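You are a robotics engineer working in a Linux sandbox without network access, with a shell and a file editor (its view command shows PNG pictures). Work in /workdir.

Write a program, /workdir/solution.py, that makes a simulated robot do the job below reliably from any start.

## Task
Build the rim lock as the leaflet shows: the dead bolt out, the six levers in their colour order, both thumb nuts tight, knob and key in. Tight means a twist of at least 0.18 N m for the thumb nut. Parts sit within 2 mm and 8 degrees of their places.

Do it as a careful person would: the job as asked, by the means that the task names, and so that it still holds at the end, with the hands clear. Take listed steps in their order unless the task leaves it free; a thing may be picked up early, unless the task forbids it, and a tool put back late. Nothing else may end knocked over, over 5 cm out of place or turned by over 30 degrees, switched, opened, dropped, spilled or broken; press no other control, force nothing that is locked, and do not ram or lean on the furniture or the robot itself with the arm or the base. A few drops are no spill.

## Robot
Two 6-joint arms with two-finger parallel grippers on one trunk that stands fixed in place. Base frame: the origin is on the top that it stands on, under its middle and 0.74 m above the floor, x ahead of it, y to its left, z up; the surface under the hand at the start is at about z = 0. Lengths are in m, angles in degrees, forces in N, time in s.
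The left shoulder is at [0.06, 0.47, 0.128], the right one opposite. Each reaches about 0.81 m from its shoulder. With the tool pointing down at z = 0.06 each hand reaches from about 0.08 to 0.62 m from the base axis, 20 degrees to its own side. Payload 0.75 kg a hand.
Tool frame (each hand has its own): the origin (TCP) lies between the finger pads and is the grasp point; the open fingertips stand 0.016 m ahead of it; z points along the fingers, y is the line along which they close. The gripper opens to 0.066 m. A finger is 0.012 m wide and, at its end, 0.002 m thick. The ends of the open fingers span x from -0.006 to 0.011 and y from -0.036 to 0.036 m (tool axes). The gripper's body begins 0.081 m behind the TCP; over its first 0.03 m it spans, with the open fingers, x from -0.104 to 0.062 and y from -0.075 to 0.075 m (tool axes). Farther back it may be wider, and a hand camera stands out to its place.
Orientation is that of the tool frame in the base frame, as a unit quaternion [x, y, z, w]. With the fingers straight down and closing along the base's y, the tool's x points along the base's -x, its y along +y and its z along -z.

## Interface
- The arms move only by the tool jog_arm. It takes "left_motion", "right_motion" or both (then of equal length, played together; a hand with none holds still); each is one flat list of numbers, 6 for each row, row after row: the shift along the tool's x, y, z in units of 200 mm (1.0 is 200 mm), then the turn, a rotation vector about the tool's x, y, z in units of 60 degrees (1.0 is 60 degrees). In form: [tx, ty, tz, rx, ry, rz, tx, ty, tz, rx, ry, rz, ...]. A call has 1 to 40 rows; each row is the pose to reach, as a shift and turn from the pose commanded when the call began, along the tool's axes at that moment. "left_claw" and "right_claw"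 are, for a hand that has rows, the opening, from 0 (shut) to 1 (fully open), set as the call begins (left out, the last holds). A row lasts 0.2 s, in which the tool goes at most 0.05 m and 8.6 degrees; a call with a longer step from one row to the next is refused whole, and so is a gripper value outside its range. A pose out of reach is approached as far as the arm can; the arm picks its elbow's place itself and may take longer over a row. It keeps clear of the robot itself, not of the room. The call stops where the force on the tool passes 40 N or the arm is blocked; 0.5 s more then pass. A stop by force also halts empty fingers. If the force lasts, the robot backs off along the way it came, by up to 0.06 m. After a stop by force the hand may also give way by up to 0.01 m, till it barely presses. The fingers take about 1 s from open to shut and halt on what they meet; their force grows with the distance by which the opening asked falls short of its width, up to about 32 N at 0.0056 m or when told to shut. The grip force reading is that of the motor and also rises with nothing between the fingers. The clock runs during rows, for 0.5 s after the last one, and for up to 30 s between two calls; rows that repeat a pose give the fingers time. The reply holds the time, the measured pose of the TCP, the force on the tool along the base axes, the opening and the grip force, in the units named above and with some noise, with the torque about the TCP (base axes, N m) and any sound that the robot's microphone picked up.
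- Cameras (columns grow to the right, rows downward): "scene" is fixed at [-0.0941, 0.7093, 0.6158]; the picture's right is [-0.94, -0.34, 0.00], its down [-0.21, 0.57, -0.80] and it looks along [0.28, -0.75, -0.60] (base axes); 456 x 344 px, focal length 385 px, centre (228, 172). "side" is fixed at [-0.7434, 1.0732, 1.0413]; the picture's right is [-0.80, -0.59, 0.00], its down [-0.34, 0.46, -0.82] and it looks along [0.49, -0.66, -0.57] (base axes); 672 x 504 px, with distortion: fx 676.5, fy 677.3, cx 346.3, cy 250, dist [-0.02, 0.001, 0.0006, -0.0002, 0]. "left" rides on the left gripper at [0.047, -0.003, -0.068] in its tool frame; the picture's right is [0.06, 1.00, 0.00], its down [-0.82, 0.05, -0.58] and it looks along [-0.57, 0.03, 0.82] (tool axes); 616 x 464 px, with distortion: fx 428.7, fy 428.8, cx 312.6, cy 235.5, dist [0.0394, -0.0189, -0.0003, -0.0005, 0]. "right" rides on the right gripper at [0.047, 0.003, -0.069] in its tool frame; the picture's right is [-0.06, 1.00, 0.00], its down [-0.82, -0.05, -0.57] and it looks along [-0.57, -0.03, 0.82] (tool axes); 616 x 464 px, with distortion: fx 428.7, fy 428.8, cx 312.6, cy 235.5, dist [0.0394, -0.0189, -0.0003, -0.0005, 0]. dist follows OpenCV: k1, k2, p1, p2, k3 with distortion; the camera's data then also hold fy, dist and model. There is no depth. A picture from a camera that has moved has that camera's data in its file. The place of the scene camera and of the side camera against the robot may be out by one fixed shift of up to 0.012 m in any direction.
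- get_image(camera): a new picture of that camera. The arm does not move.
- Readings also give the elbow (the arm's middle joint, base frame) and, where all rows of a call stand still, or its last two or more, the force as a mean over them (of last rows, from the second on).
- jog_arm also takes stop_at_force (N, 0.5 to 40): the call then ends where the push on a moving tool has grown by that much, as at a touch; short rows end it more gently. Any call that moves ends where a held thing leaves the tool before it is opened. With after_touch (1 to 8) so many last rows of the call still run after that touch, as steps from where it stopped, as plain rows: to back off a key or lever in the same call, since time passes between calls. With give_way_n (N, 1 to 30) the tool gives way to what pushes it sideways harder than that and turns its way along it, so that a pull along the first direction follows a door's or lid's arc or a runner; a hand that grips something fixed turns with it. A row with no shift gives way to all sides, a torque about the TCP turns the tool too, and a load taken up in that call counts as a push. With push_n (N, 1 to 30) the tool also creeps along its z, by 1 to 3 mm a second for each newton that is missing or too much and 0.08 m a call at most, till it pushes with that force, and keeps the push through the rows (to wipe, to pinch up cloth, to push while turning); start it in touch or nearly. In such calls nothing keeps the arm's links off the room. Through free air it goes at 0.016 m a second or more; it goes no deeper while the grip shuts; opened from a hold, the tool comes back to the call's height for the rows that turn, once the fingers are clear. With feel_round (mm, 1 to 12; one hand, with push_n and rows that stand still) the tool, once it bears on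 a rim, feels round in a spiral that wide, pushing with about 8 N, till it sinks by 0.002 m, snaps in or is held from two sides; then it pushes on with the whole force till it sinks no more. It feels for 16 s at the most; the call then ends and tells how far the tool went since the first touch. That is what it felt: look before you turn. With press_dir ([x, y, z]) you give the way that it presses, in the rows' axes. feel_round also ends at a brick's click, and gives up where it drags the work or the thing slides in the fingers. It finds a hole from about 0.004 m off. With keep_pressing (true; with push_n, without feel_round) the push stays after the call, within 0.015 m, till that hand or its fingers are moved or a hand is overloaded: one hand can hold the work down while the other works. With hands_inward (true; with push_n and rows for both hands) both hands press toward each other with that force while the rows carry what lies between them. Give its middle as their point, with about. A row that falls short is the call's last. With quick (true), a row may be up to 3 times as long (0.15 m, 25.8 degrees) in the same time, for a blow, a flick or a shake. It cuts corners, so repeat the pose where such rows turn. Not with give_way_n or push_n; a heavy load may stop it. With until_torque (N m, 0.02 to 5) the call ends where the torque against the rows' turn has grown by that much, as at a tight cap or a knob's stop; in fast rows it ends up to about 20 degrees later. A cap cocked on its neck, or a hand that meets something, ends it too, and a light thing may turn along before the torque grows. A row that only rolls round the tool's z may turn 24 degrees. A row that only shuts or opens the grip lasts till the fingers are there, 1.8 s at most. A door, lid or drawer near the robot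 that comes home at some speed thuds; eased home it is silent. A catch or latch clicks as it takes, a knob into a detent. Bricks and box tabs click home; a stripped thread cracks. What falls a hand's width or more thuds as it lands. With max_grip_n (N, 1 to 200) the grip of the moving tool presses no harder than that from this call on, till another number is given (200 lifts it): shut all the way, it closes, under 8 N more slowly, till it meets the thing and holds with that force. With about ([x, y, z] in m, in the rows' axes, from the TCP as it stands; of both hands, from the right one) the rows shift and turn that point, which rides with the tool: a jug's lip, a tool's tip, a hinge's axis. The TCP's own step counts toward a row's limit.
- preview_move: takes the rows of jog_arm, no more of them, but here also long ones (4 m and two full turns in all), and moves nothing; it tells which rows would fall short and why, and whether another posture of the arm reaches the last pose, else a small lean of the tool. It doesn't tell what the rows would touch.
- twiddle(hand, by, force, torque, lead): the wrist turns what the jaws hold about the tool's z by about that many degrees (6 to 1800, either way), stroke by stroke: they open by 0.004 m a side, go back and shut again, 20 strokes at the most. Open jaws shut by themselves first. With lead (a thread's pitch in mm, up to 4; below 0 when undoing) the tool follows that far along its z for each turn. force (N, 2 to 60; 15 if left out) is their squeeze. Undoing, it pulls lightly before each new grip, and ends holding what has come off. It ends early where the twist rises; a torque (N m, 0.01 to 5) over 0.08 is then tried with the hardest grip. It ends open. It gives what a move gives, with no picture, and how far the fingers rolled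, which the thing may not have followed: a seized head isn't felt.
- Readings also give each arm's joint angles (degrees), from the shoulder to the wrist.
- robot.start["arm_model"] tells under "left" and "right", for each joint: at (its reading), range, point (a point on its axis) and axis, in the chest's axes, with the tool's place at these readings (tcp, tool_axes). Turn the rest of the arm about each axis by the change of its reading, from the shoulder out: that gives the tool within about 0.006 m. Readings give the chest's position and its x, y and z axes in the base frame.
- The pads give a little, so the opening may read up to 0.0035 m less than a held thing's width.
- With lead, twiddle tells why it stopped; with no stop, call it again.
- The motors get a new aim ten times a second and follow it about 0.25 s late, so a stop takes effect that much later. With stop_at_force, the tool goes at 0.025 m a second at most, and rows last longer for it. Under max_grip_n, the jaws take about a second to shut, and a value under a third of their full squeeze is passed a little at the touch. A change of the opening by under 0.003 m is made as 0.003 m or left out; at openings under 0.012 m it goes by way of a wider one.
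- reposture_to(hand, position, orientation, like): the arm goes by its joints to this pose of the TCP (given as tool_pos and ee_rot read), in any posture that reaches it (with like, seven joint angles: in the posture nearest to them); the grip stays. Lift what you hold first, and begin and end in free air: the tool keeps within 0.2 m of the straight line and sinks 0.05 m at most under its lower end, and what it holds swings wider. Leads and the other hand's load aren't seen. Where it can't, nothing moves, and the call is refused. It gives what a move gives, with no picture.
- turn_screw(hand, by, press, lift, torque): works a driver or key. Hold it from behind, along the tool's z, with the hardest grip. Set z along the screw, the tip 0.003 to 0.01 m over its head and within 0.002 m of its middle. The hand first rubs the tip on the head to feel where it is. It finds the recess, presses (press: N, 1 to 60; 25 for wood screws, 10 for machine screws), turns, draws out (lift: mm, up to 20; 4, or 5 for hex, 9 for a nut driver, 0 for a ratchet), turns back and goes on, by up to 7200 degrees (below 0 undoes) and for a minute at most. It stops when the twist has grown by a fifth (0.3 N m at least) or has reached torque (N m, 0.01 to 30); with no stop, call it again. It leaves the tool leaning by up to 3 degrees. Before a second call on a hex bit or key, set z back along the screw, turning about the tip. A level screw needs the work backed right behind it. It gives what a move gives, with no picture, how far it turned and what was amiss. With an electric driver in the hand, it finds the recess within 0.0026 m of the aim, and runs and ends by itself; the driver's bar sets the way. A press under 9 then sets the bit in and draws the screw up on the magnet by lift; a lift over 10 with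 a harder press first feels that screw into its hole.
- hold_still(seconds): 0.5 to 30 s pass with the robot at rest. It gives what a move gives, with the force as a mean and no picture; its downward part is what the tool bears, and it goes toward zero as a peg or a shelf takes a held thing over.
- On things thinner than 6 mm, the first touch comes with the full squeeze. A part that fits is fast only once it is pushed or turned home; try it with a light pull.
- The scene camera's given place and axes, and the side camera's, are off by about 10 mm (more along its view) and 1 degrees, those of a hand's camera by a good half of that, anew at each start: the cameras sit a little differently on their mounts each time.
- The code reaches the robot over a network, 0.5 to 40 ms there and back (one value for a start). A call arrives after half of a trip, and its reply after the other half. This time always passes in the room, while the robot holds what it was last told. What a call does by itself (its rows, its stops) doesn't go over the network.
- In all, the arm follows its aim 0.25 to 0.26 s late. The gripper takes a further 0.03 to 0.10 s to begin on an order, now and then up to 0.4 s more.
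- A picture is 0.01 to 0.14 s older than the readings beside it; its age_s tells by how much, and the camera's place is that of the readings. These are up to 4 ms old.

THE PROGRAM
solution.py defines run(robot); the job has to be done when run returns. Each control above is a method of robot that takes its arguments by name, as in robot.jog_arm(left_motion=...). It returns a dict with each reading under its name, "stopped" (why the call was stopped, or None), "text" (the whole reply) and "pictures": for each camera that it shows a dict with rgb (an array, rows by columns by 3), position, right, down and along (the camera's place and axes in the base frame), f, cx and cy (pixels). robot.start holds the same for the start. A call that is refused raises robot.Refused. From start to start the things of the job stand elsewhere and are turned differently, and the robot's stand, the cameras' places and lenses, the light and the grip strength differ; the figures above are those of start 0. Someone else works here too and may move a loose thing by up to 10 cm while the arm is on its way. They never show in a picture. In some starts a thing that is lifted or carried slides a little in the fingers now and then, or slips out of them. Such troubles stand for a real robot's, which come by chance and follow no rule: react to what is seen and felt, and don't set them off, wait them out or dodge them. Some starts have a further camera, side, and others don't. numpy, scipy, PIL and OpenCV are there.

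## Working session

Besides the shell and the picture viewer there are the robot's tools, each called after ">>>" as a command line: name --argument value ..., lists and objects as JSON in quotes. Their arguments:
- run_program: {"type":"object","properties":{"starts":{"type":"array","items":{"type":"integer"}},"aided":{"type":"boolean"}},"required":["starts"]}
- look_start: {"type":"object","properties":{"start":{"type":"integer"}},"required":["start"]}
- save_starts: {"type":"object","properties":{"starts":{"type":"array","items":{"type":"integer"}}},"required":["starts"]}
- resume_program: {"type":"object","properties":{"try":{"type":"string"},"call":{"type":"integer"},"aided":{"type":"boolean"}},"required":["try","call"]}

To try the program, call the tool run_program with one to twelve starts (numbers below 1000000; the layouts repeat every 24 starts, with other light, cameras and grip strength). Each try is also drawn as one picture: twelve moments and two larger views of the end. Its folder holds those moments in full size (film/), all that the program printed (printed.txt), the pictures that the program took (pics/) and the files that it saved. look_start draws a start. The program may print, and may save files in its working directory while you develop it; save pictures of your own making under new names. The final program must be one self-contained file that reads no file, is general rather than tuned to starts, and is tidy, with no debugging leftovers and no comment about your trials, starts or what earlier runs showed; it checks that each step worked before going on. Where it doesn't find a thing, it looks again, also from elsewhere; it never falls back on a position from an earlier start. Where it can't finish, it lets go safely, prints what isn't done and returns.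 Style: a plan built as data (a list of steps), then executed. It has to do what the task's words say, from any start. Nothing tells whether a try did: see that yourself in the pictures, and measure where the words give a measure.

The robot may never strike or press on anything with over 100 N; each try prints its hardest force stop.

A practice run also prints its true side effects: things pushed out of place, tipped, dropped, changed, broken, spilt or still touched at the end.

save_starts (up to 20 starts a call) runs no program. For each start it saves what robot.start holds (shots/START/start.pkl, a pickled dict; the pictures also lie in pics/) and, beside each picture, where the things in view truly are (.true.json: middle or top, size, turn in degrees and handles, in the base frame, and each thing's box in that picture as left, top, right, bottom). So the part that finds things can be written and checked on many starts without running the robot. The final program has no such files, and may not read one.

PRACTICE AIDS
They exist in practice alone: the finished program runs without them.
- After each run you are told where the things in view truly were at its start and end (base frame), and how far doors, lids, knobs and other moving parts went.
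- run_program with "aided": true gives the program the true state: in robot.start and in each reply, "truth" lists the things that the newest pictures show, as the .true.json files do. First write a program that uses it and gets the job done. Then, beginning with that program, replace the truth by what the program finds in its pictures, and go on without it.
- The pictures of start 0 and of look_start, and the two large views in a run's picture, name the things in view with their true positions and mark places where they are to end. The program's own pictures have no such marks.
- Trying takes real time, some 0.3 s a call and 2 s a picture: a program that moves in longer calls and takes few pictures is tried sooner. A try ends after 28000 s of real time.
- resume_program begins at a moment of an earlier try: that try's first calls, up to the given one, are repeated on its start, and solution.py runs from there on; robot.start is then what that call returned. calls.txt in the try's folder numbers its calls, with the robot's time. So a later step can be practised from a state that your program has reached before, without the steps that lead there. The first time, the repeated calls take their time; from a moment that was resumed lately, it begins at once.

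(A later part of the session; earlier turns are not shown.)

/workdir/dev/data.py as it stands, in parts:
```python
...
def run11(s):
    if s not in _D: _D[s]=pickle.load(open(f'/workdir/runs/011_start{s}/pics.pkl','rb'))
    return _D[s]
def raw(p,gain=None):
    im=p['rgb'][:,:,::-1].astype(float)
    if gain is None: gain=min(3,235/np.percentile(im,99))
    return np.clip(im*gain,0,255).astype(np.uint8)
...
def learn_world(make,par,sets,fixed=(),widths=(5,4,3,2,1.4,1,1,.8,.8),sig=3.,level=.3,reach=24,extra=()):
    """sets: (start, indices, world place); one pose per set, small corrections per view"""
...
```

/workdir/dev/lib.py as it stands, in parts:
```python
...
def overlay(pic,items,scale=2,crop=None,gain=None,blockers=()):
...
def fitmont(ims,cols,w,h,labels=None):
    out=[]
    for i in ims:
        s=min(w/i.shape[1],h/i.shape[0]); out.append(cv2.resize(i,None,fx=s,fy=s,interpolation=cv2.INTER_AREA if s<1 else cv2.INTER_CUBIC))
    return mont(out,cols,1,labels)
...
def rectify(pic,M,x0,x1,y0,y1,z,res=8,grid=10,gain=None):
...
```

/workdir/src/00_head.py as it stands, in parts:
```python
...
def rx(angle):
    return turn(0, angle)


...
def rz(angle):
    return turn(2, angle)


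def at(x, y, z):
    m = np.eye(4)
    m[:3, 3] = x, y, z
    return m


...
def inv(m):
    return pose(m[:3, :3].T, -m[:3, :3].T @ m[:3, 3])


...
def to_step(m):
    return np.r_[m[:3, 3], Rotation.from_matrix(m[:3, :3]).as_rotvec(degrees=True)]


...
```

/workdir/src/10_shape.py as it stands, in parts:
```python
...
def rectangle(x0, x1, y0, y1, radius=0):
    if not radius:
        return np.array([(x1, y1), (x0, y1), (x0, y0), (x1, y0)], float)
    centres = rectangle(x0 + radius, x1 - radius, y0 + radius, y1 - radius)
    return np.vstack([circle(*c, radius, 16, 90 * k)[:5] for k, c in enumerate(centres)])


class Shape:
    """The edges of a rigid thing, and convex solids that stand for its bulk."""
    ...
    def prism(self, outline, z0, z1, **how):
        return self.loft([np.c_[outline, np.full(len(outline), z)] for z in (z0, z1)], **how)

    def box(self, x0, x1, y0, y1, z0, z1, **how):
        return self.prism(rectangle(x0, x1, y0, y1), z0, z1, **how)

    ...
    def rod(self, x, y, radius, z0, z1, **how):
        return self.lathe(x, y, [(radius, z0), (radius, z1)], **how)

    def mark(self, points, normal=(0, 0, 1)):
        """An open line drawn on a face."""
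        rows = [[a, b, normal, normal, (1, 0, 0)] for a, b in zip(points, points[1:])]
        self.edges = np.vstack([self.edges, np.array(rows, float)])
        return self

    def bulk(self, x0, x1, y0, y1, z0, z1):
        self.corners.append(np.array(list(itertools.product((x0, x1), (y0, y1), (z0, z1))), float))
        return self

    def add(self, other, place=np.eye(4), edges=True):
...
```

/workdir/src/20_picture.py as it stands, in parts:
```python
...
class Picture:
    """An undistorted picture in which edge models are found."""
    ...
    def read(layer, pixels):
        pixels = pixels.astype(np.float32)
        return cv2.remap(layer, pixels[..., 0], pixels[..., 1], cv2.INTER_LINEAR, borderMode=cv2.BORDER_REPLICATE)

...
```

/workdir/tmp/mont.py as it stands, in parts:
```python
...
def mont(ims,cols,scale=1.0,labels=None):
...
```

View /workdir/tmp/a.png

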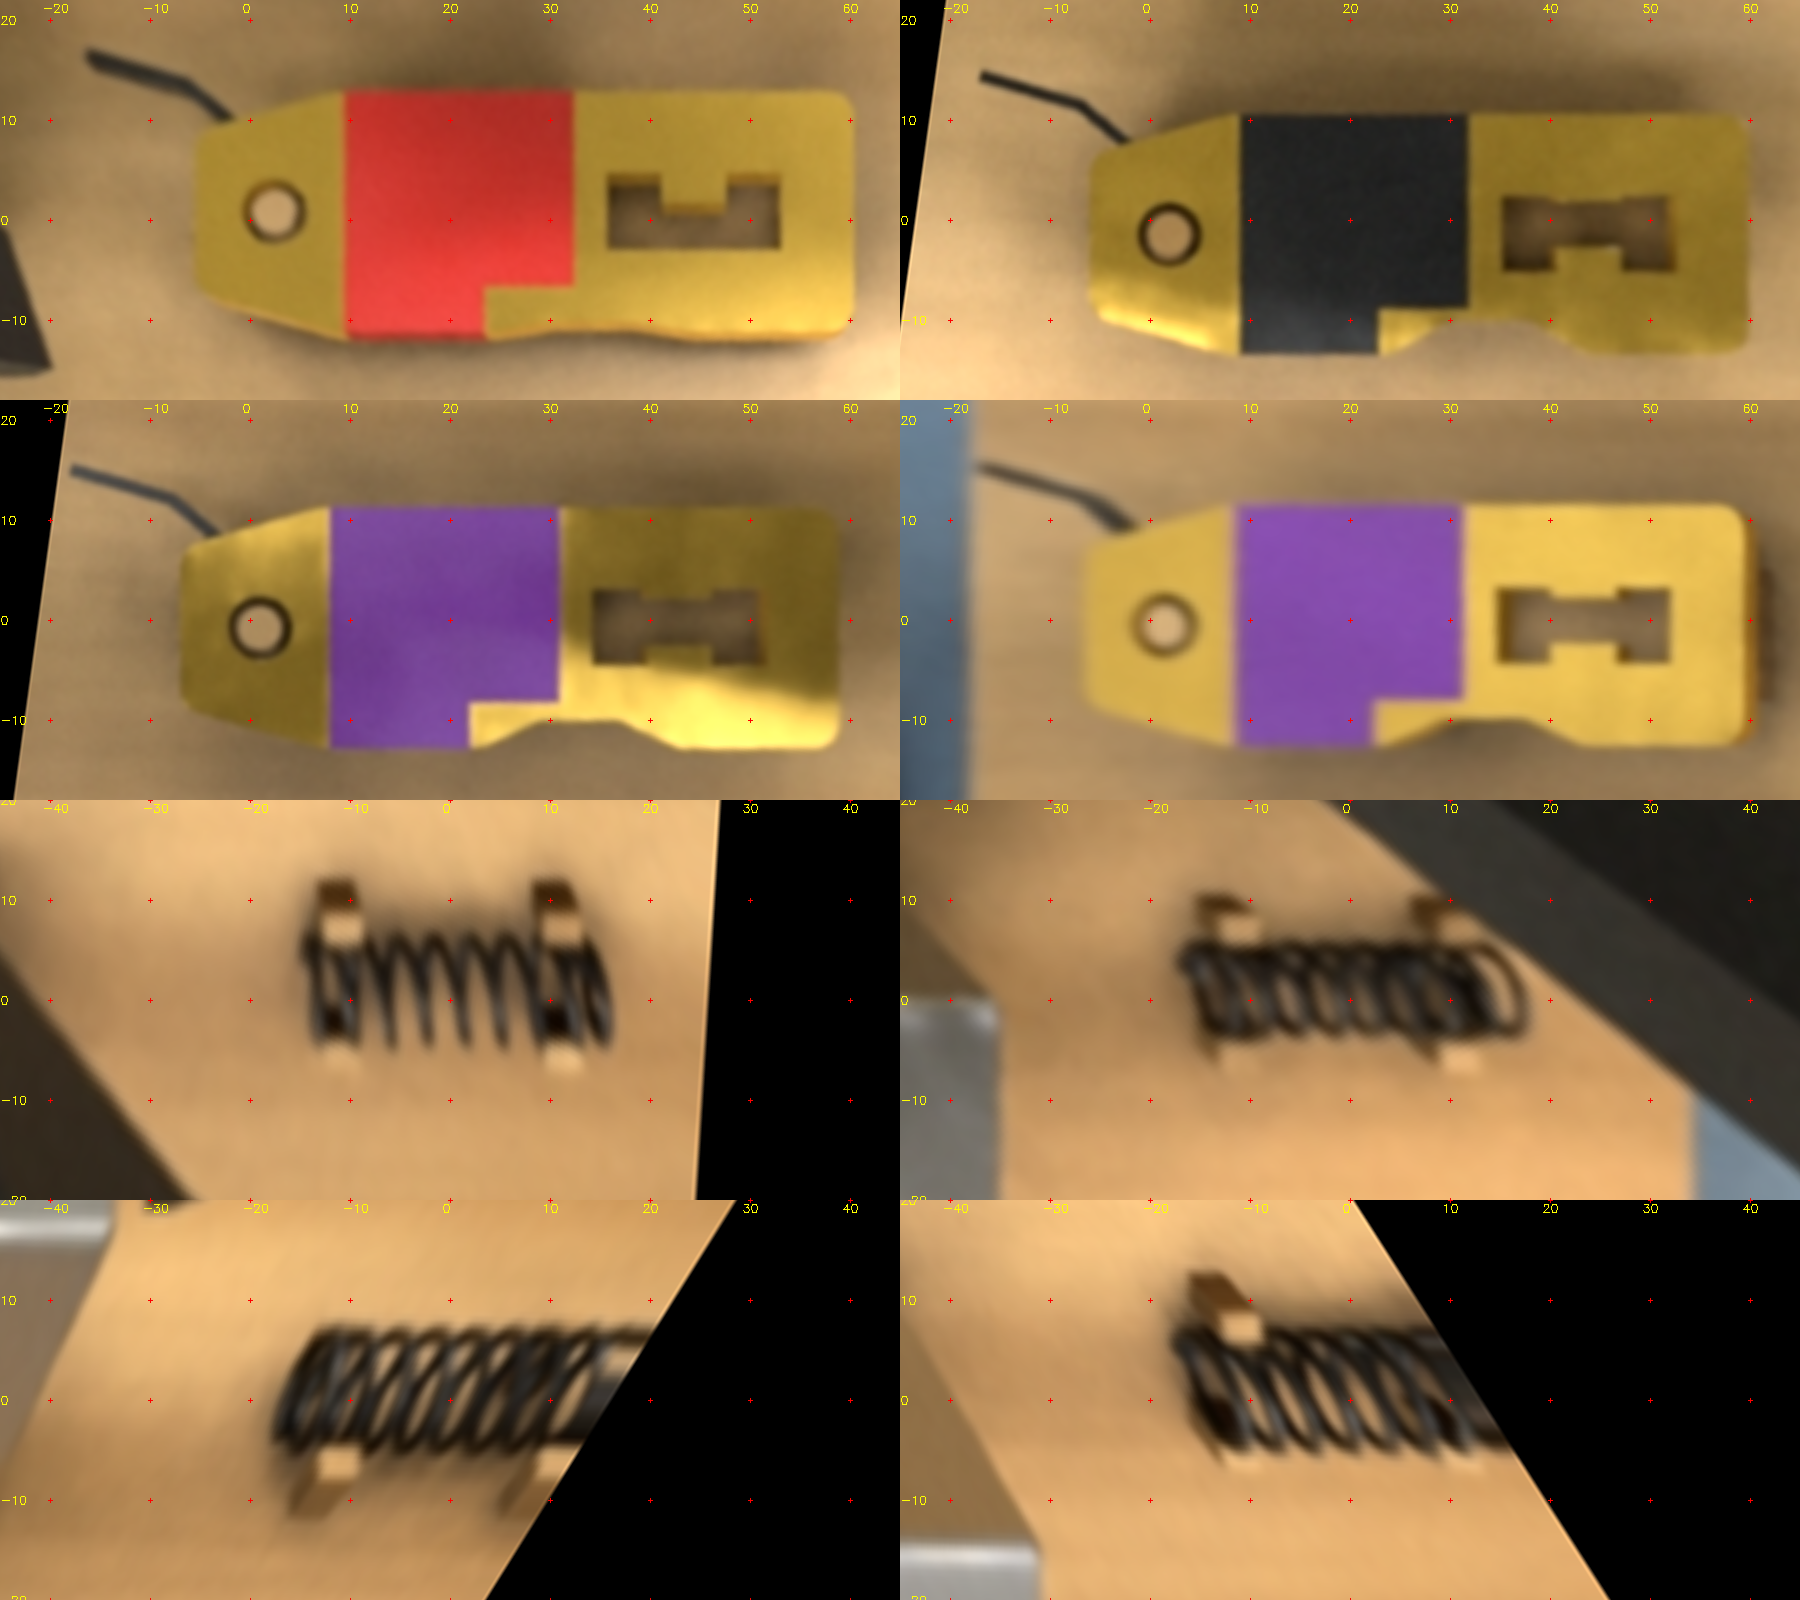

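View /workdir/tmp/b.png

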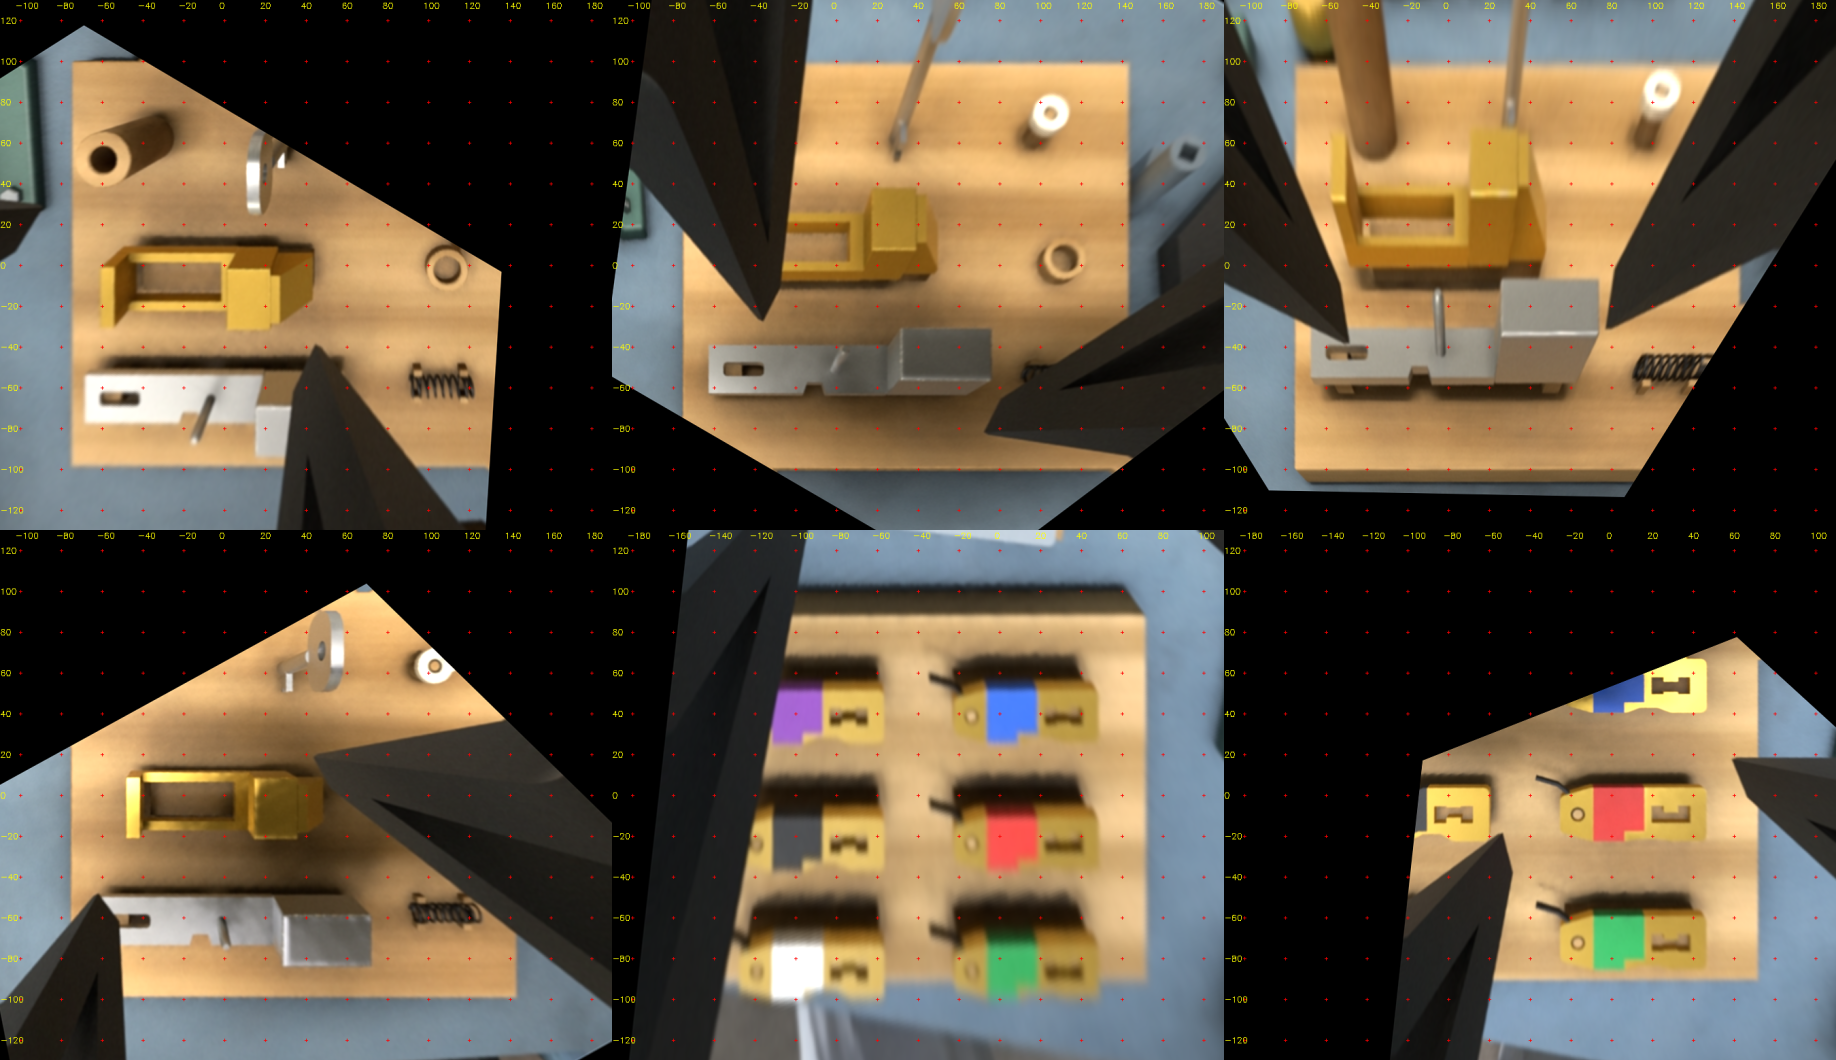

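```bash
cd /workdir && cat > tmp/m7.py <<'E'
exec(open('/workdir/dev/data.py').read())
allV=[]
def study(make,par,sets,**k):
    par,V,W=learn_world(make,par,sets,**k)
    allV.extend(overlay(v[0],[(make(par),v[1])],4,'auto',blockers=v[2]) for v in V[:6])
    return par,V,W
def lever(p):
    t=p['t'];w=p['w']
    o=np.vstack([rectangle(0,p['x1'],-w,w,2.5)[:5],[(p['xa'],w),(p['x0']+1.5,p['yt']),(p['x0'],p['yt']-1.8),(p['x0'],1.8-p['yt']),(p['x0']+1.5,-p['yt']),(p['xa'],-w),(p['pb'],-w),(42,-w)],rectangle(0,p['x1'],-w,w,2.5)[15:]])
    s=Shape().prism(o,0,t,solid=False).bulk(6,57,-9,11.9,0,t).bulk(-7,6,-8,8,0,t)
    s.edges=s.edges[~((s.edges[:,:2,0].min(1)>20)&(s.edges[:,:2,0].max(1)<43))]
    s.rod(0,0,p['r'],0,t,hole=True)
    m=lambda *P:s.mark([(x,y,t) for x,y in P])
    m((p['pa'],-w),(p['pa'],w));m((p['pb'],-w),(p['pb'],p['py']),(p['pc'],p['py']),(p['pc'],w))
    m((p['w1'],p['wy']),(p['w0'],p['wy']),(p['w0'],-p['wy']),(p['w1'],-p['wy']));m((p['w2'],p['wy']),(p['w3'],p['wy']),(p['w3'],-p['wy']),(p['w2'],-p['wy']))
    return s
lv=lambda x,y:at(x-3.5,y+3.5,19.)@rz(-78.3)@at(-17.7,-2.8,0)
study(lever,dict(t=2.4,w=12,x1=58,x0=-8,xa=6.5,yt=8.7,r=3,pa=7,pb=21,pc=30,py=-7.5,w0=33.5,w1=38.5,w2=45.5,w3=50.5,wy=3.7),[(0,range(47,53),lv(99,195)),(0,[53,55,54],lv(81,291)),(0,[54,55,56],lv(137,302))],fixed=['w1','w2'])
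def board(p):
    s=Shape().box(-p['a'],p['a'],-p['b'],p['b'],-p['h'],0)
    s.rod(p['tx'],p['ty'],p['tR'],0,p['tH']).rod(p['tx'],p['ty'],p['tr'],0,p['tH'],hole=True)
    s.rod(p['rx'],p['ry'],p['rR'],0,p['rH']).rod(p['rx'],p['ry'],p['rr'],0,p['rH'],hole=True)
    for a,b in itertools.product((-1,1),repeat=2):
        x,y=p['sx']+a*p['sa'],p['sy']+b*p['sb'];s.box(x-2,x+2,y-1.5,y+1.5,0,p['sh'],solid=False)
    s.add(Shape().rod(0,0,8,0,2.53).rod(0,0,3.34,0,2.53,hole=True),at(p['wx'],p['wy'],p['wz']))
    return s
L=at(97+2,-197+1.3,11)@rz(-93)@at(34,0,0)
par,V,W=study(board,dict(a=109,b=99,h=12,tx=-69,ty=62,tR=10,tr=5,tH=35,rx=75,ry=0,rR=9.5,rr=6.5,rH=3,sx=72,sy=-57,sa=11,sb=6.5,sh=5,wx=62,wy=61,wz=8),[(0,[25,26,27,28,29,30,31,32,33,34,35,36,39,42,43,44,45,46],L)],reach=10)
for n,M in (('bolt',at(41,-192,20)@rz(-94)@at(-.5,2.4,-1)@rz(1)),('latch',at(97,-197,20)@rz(-94)@at(-1.5,2,-1)@rz(1)),('key',at(159.7,-228,10.5)@rz(-93.1))): print(n,to_step(inv(W[0])@M))
cv2.imwrite('tmp/a.png',fitmont(allV,4,460,330))
P=run11(0)['pics']
cv2.imwrite('tmp/b.png',mont([raw(P[i]) for i in range(63,69)],3,1,list(range(63,69))))
E
python3 tmp/m7.py
```

```text
t=2.54 w=12.02 x1=57.85 x0=-8.01 xa=6.00 yt=8.48 r=3.27 pa=7.00 pb=20.90 pc=29.88 py=-7.44 w0=33.18 w3=50.58 wy=3.80
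scores [0.82 0.8  0.88 0.86 0.84 0.87 0.87 0.81 0.77 0.86 0.89 0.83]
 set 0 [ 1.2 -0.2  0.1] [-0.1  0.1  0. ]
 set 0 [-0.9 -0.1  0.1] [-0.2 -0.   0.1]
 set 0 [-0.3  0.7  0.1] [-0.1  0.   0. ]
a=109.47 b=99.66 h=9.97 tx=-70.17 ty=61.98 tR=10.93 tr=5.25 tH=36.61 rx=73.87 ry=0.10 rR=9.76 rr=6.62 rH=4.52 sx=71.04 sy=-55.97 sa=11.02 sb=6.40 sh=4.39 wx=61.78 wy=62.04 wz=8.35
scores [0.79 0.8  0.73 0.93 0.68 0.6  0.85 0.81 0.77 0.73 0.83 0.82 0.82 0.82 0.84 0.76 0.78 0.74]
 set 0 [ 0.2 -0.1 -0.5] [-0.   0.  -0.1]
bolt [-35.1  -55.97   8.44   0.02  -0.02   0.14]
latch [-34.18  -0.16   8.46   0.02  -0.02   0.14]
key [-5.18 62.12 -0.    0.02 -0.02  0.04]
```

View /workdir/tmp/a.png

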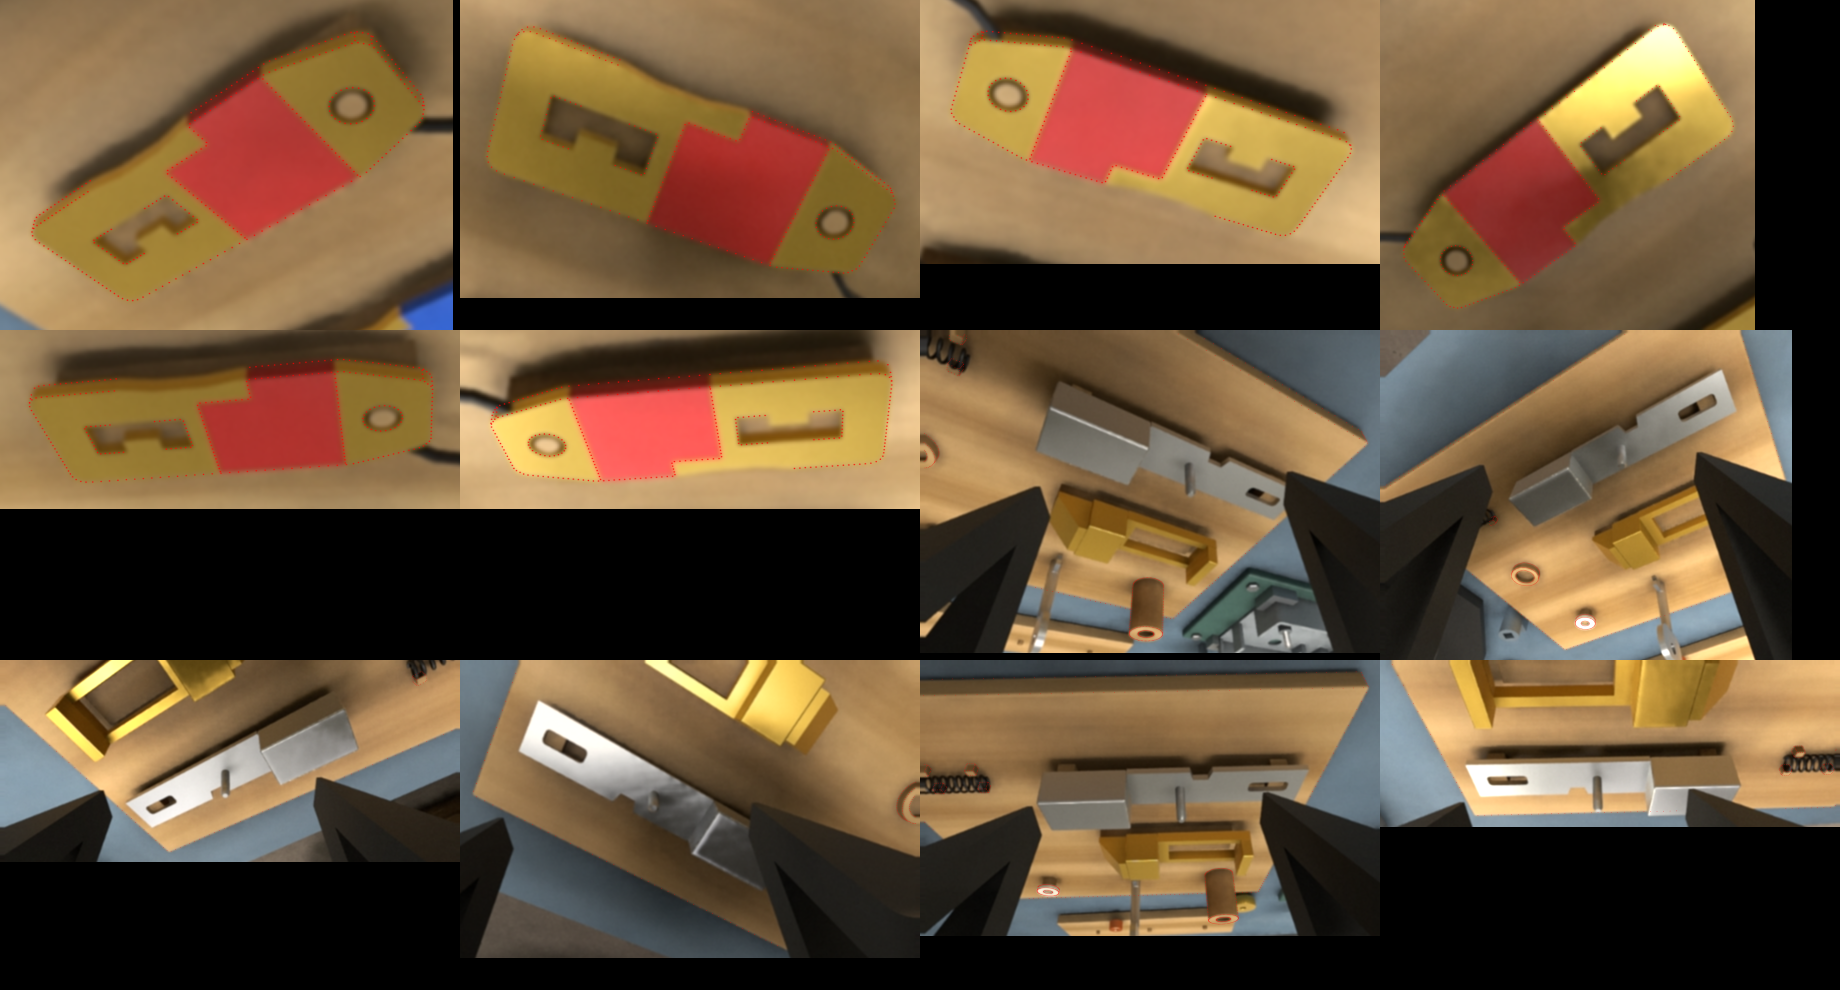

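View /workdir/tmp/b.png

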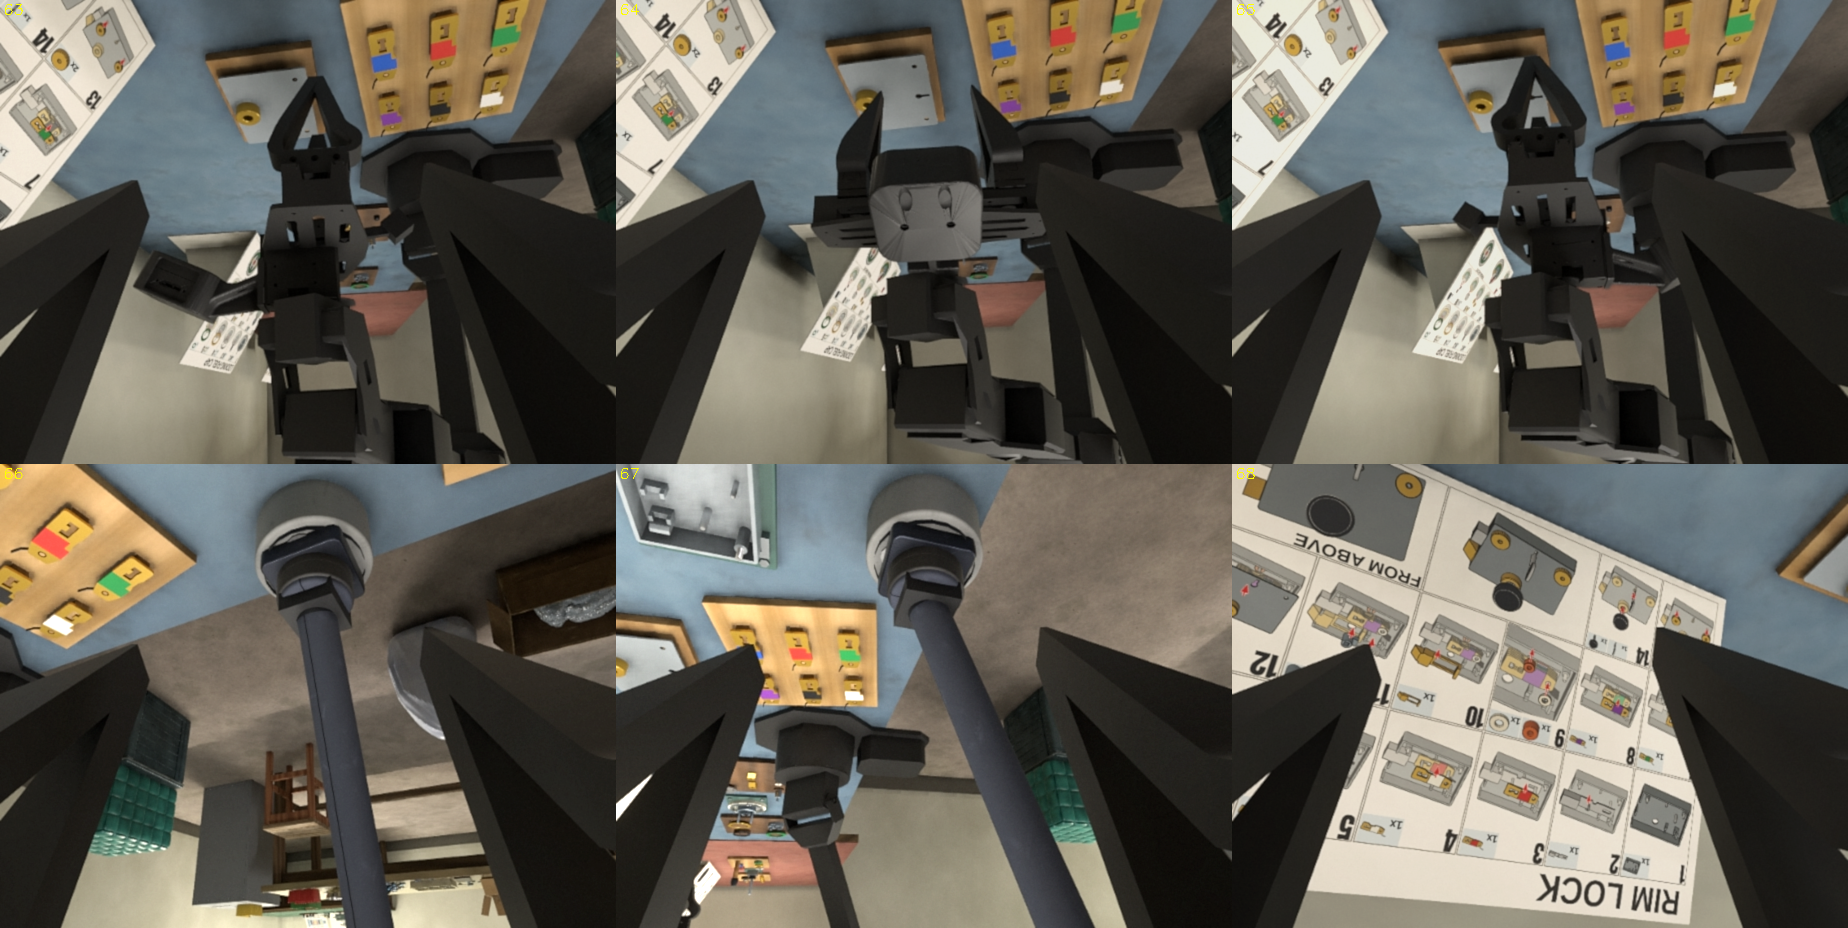

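```bash
cd /workdir && cat > tmp/m8.py <<'E'
exec(open('/workdir/dev/data.py').read())
P=run11(0)['pics']
def rect(i,place,*a,**k): return rectify(Picture(P[i]),inv(P[i]['cam'])@place,*a,**k)
ims=[rect(63,P[63]['otherhand']@rx(-90),-120,120,-30,270,0,2.5,20,gain=3),rect(64,P[64]['otherhand']@rz(90)@rx(-90),-120,120,-30,270,0,2.5,20,gain=3),rect(65,P[65]['otherhand']@rx(-90),-120,120,-30,270,0,2.5,20,gain=3)]
ims+=[rect(67,rx(90),-180,120,-30,345,0,2,20,gain=2),rect(66,rz(60)@rx(90),-150,150,-30,345,0,2,20,gain=2),rect(67,at(60,470,0)@rx(90),-180,120,-30,345,0,2,20,gain=3)]
cv2.imwrite('tmp/a.png',mont(ims,3,1))
for i in (63,64,65,66,67,68): print(P[i]['cam'][:3,3])
E
python3 tmp/m8.py
```

```text
[ 224.7  -143.9   335.86]
[ 223.39 -146.09  342.73]
[ 224.27 -144.37  340.87]
[243.19 -94.92 321.86]
[  84.17 -248.16  327.51]
[ 225.47 -105.83  345.54]
```

View /workdir/tmp/a.png

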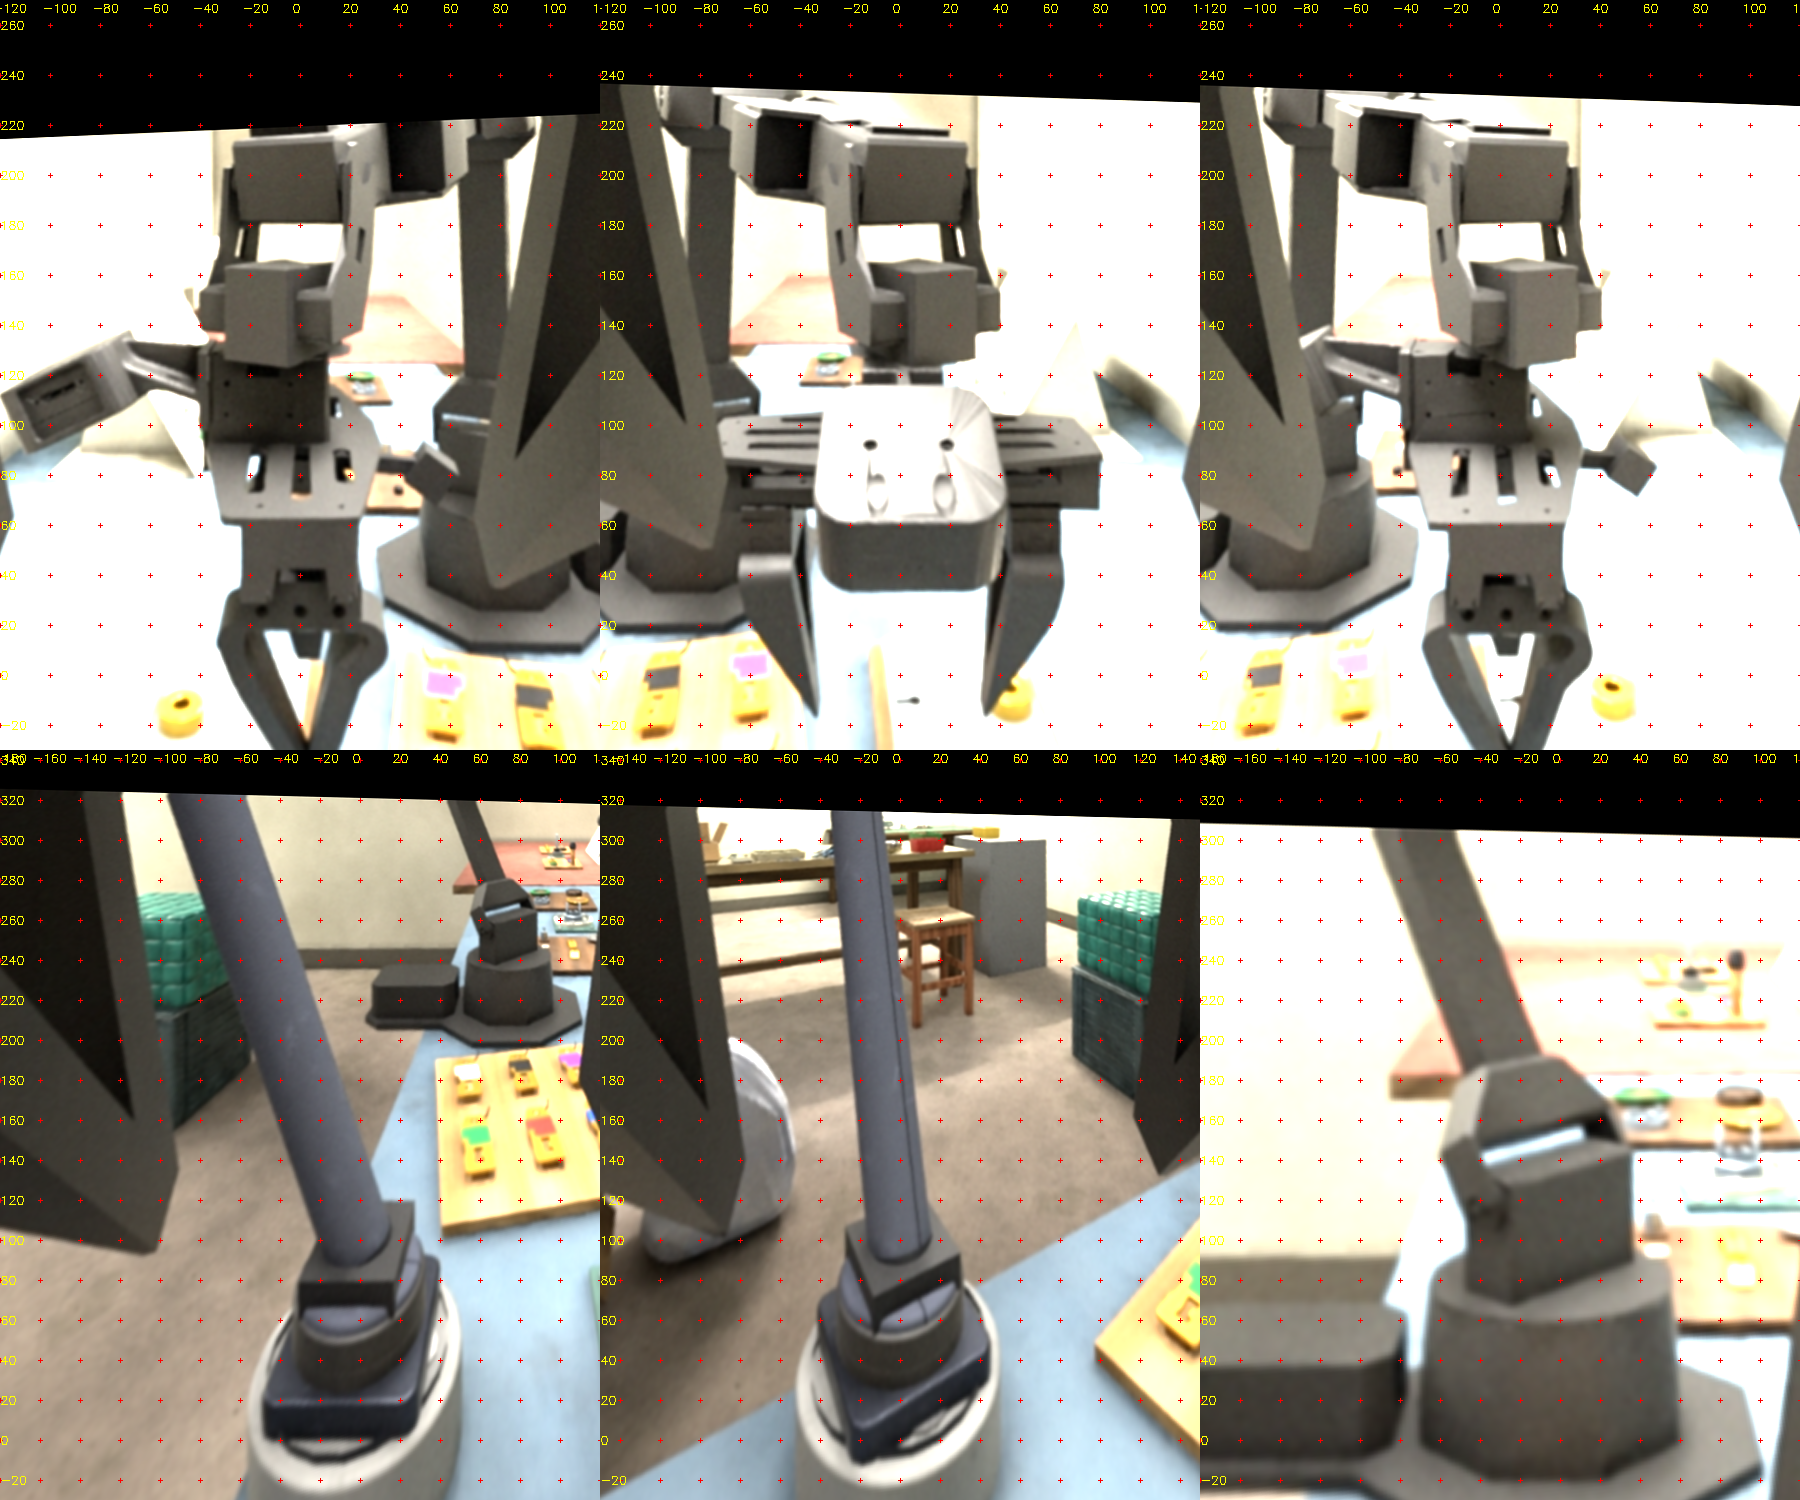

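```bash
cd /workdir && cat > tmp/m9.py <<'E'
exec(open('/workdir/dev/data.py').read())
P=run11(0)['pics']
def rect(i,place,*a,**k): return rectify(Picture(P[i]),inv(P[i]['cam'])@place,*a,**k)
S=at(280,-250,11)@rz(-90)
ims=[rect(i,S,-130,130,-80,80,0,2.3,20) for i in (14,15,35)]
C=at(272,272.5,11)@rz(-85.2)
ims+=[rect(i,C,-130,130,-80,80,0,2.3,20) for i in (57,61,63)]
cv2.imwrite('tmp/a.png',mont(ims,3,1))
ims=[cv2.imread(f'shots/{s}/pics/000_{c}.png') for s in (16,22,5) for c in ('scene','left','right')]
cv2.imwrite('tmp/b.png',mont([i for i in ims if i is not None],3,1))
E
python3 tmp/m9.py; ls shots/16 shots/16/pics
```

```text
shots/16:
pics
start.pkl

shots/16/pics:
000_left.json
000_left.png
000_left.true.json
000_right.json
000_right.png
000_right.true.json
000_scene.json
000_scene.png
000_scene.true.json
000_side.json
000_side.png
000_side.true.json
```

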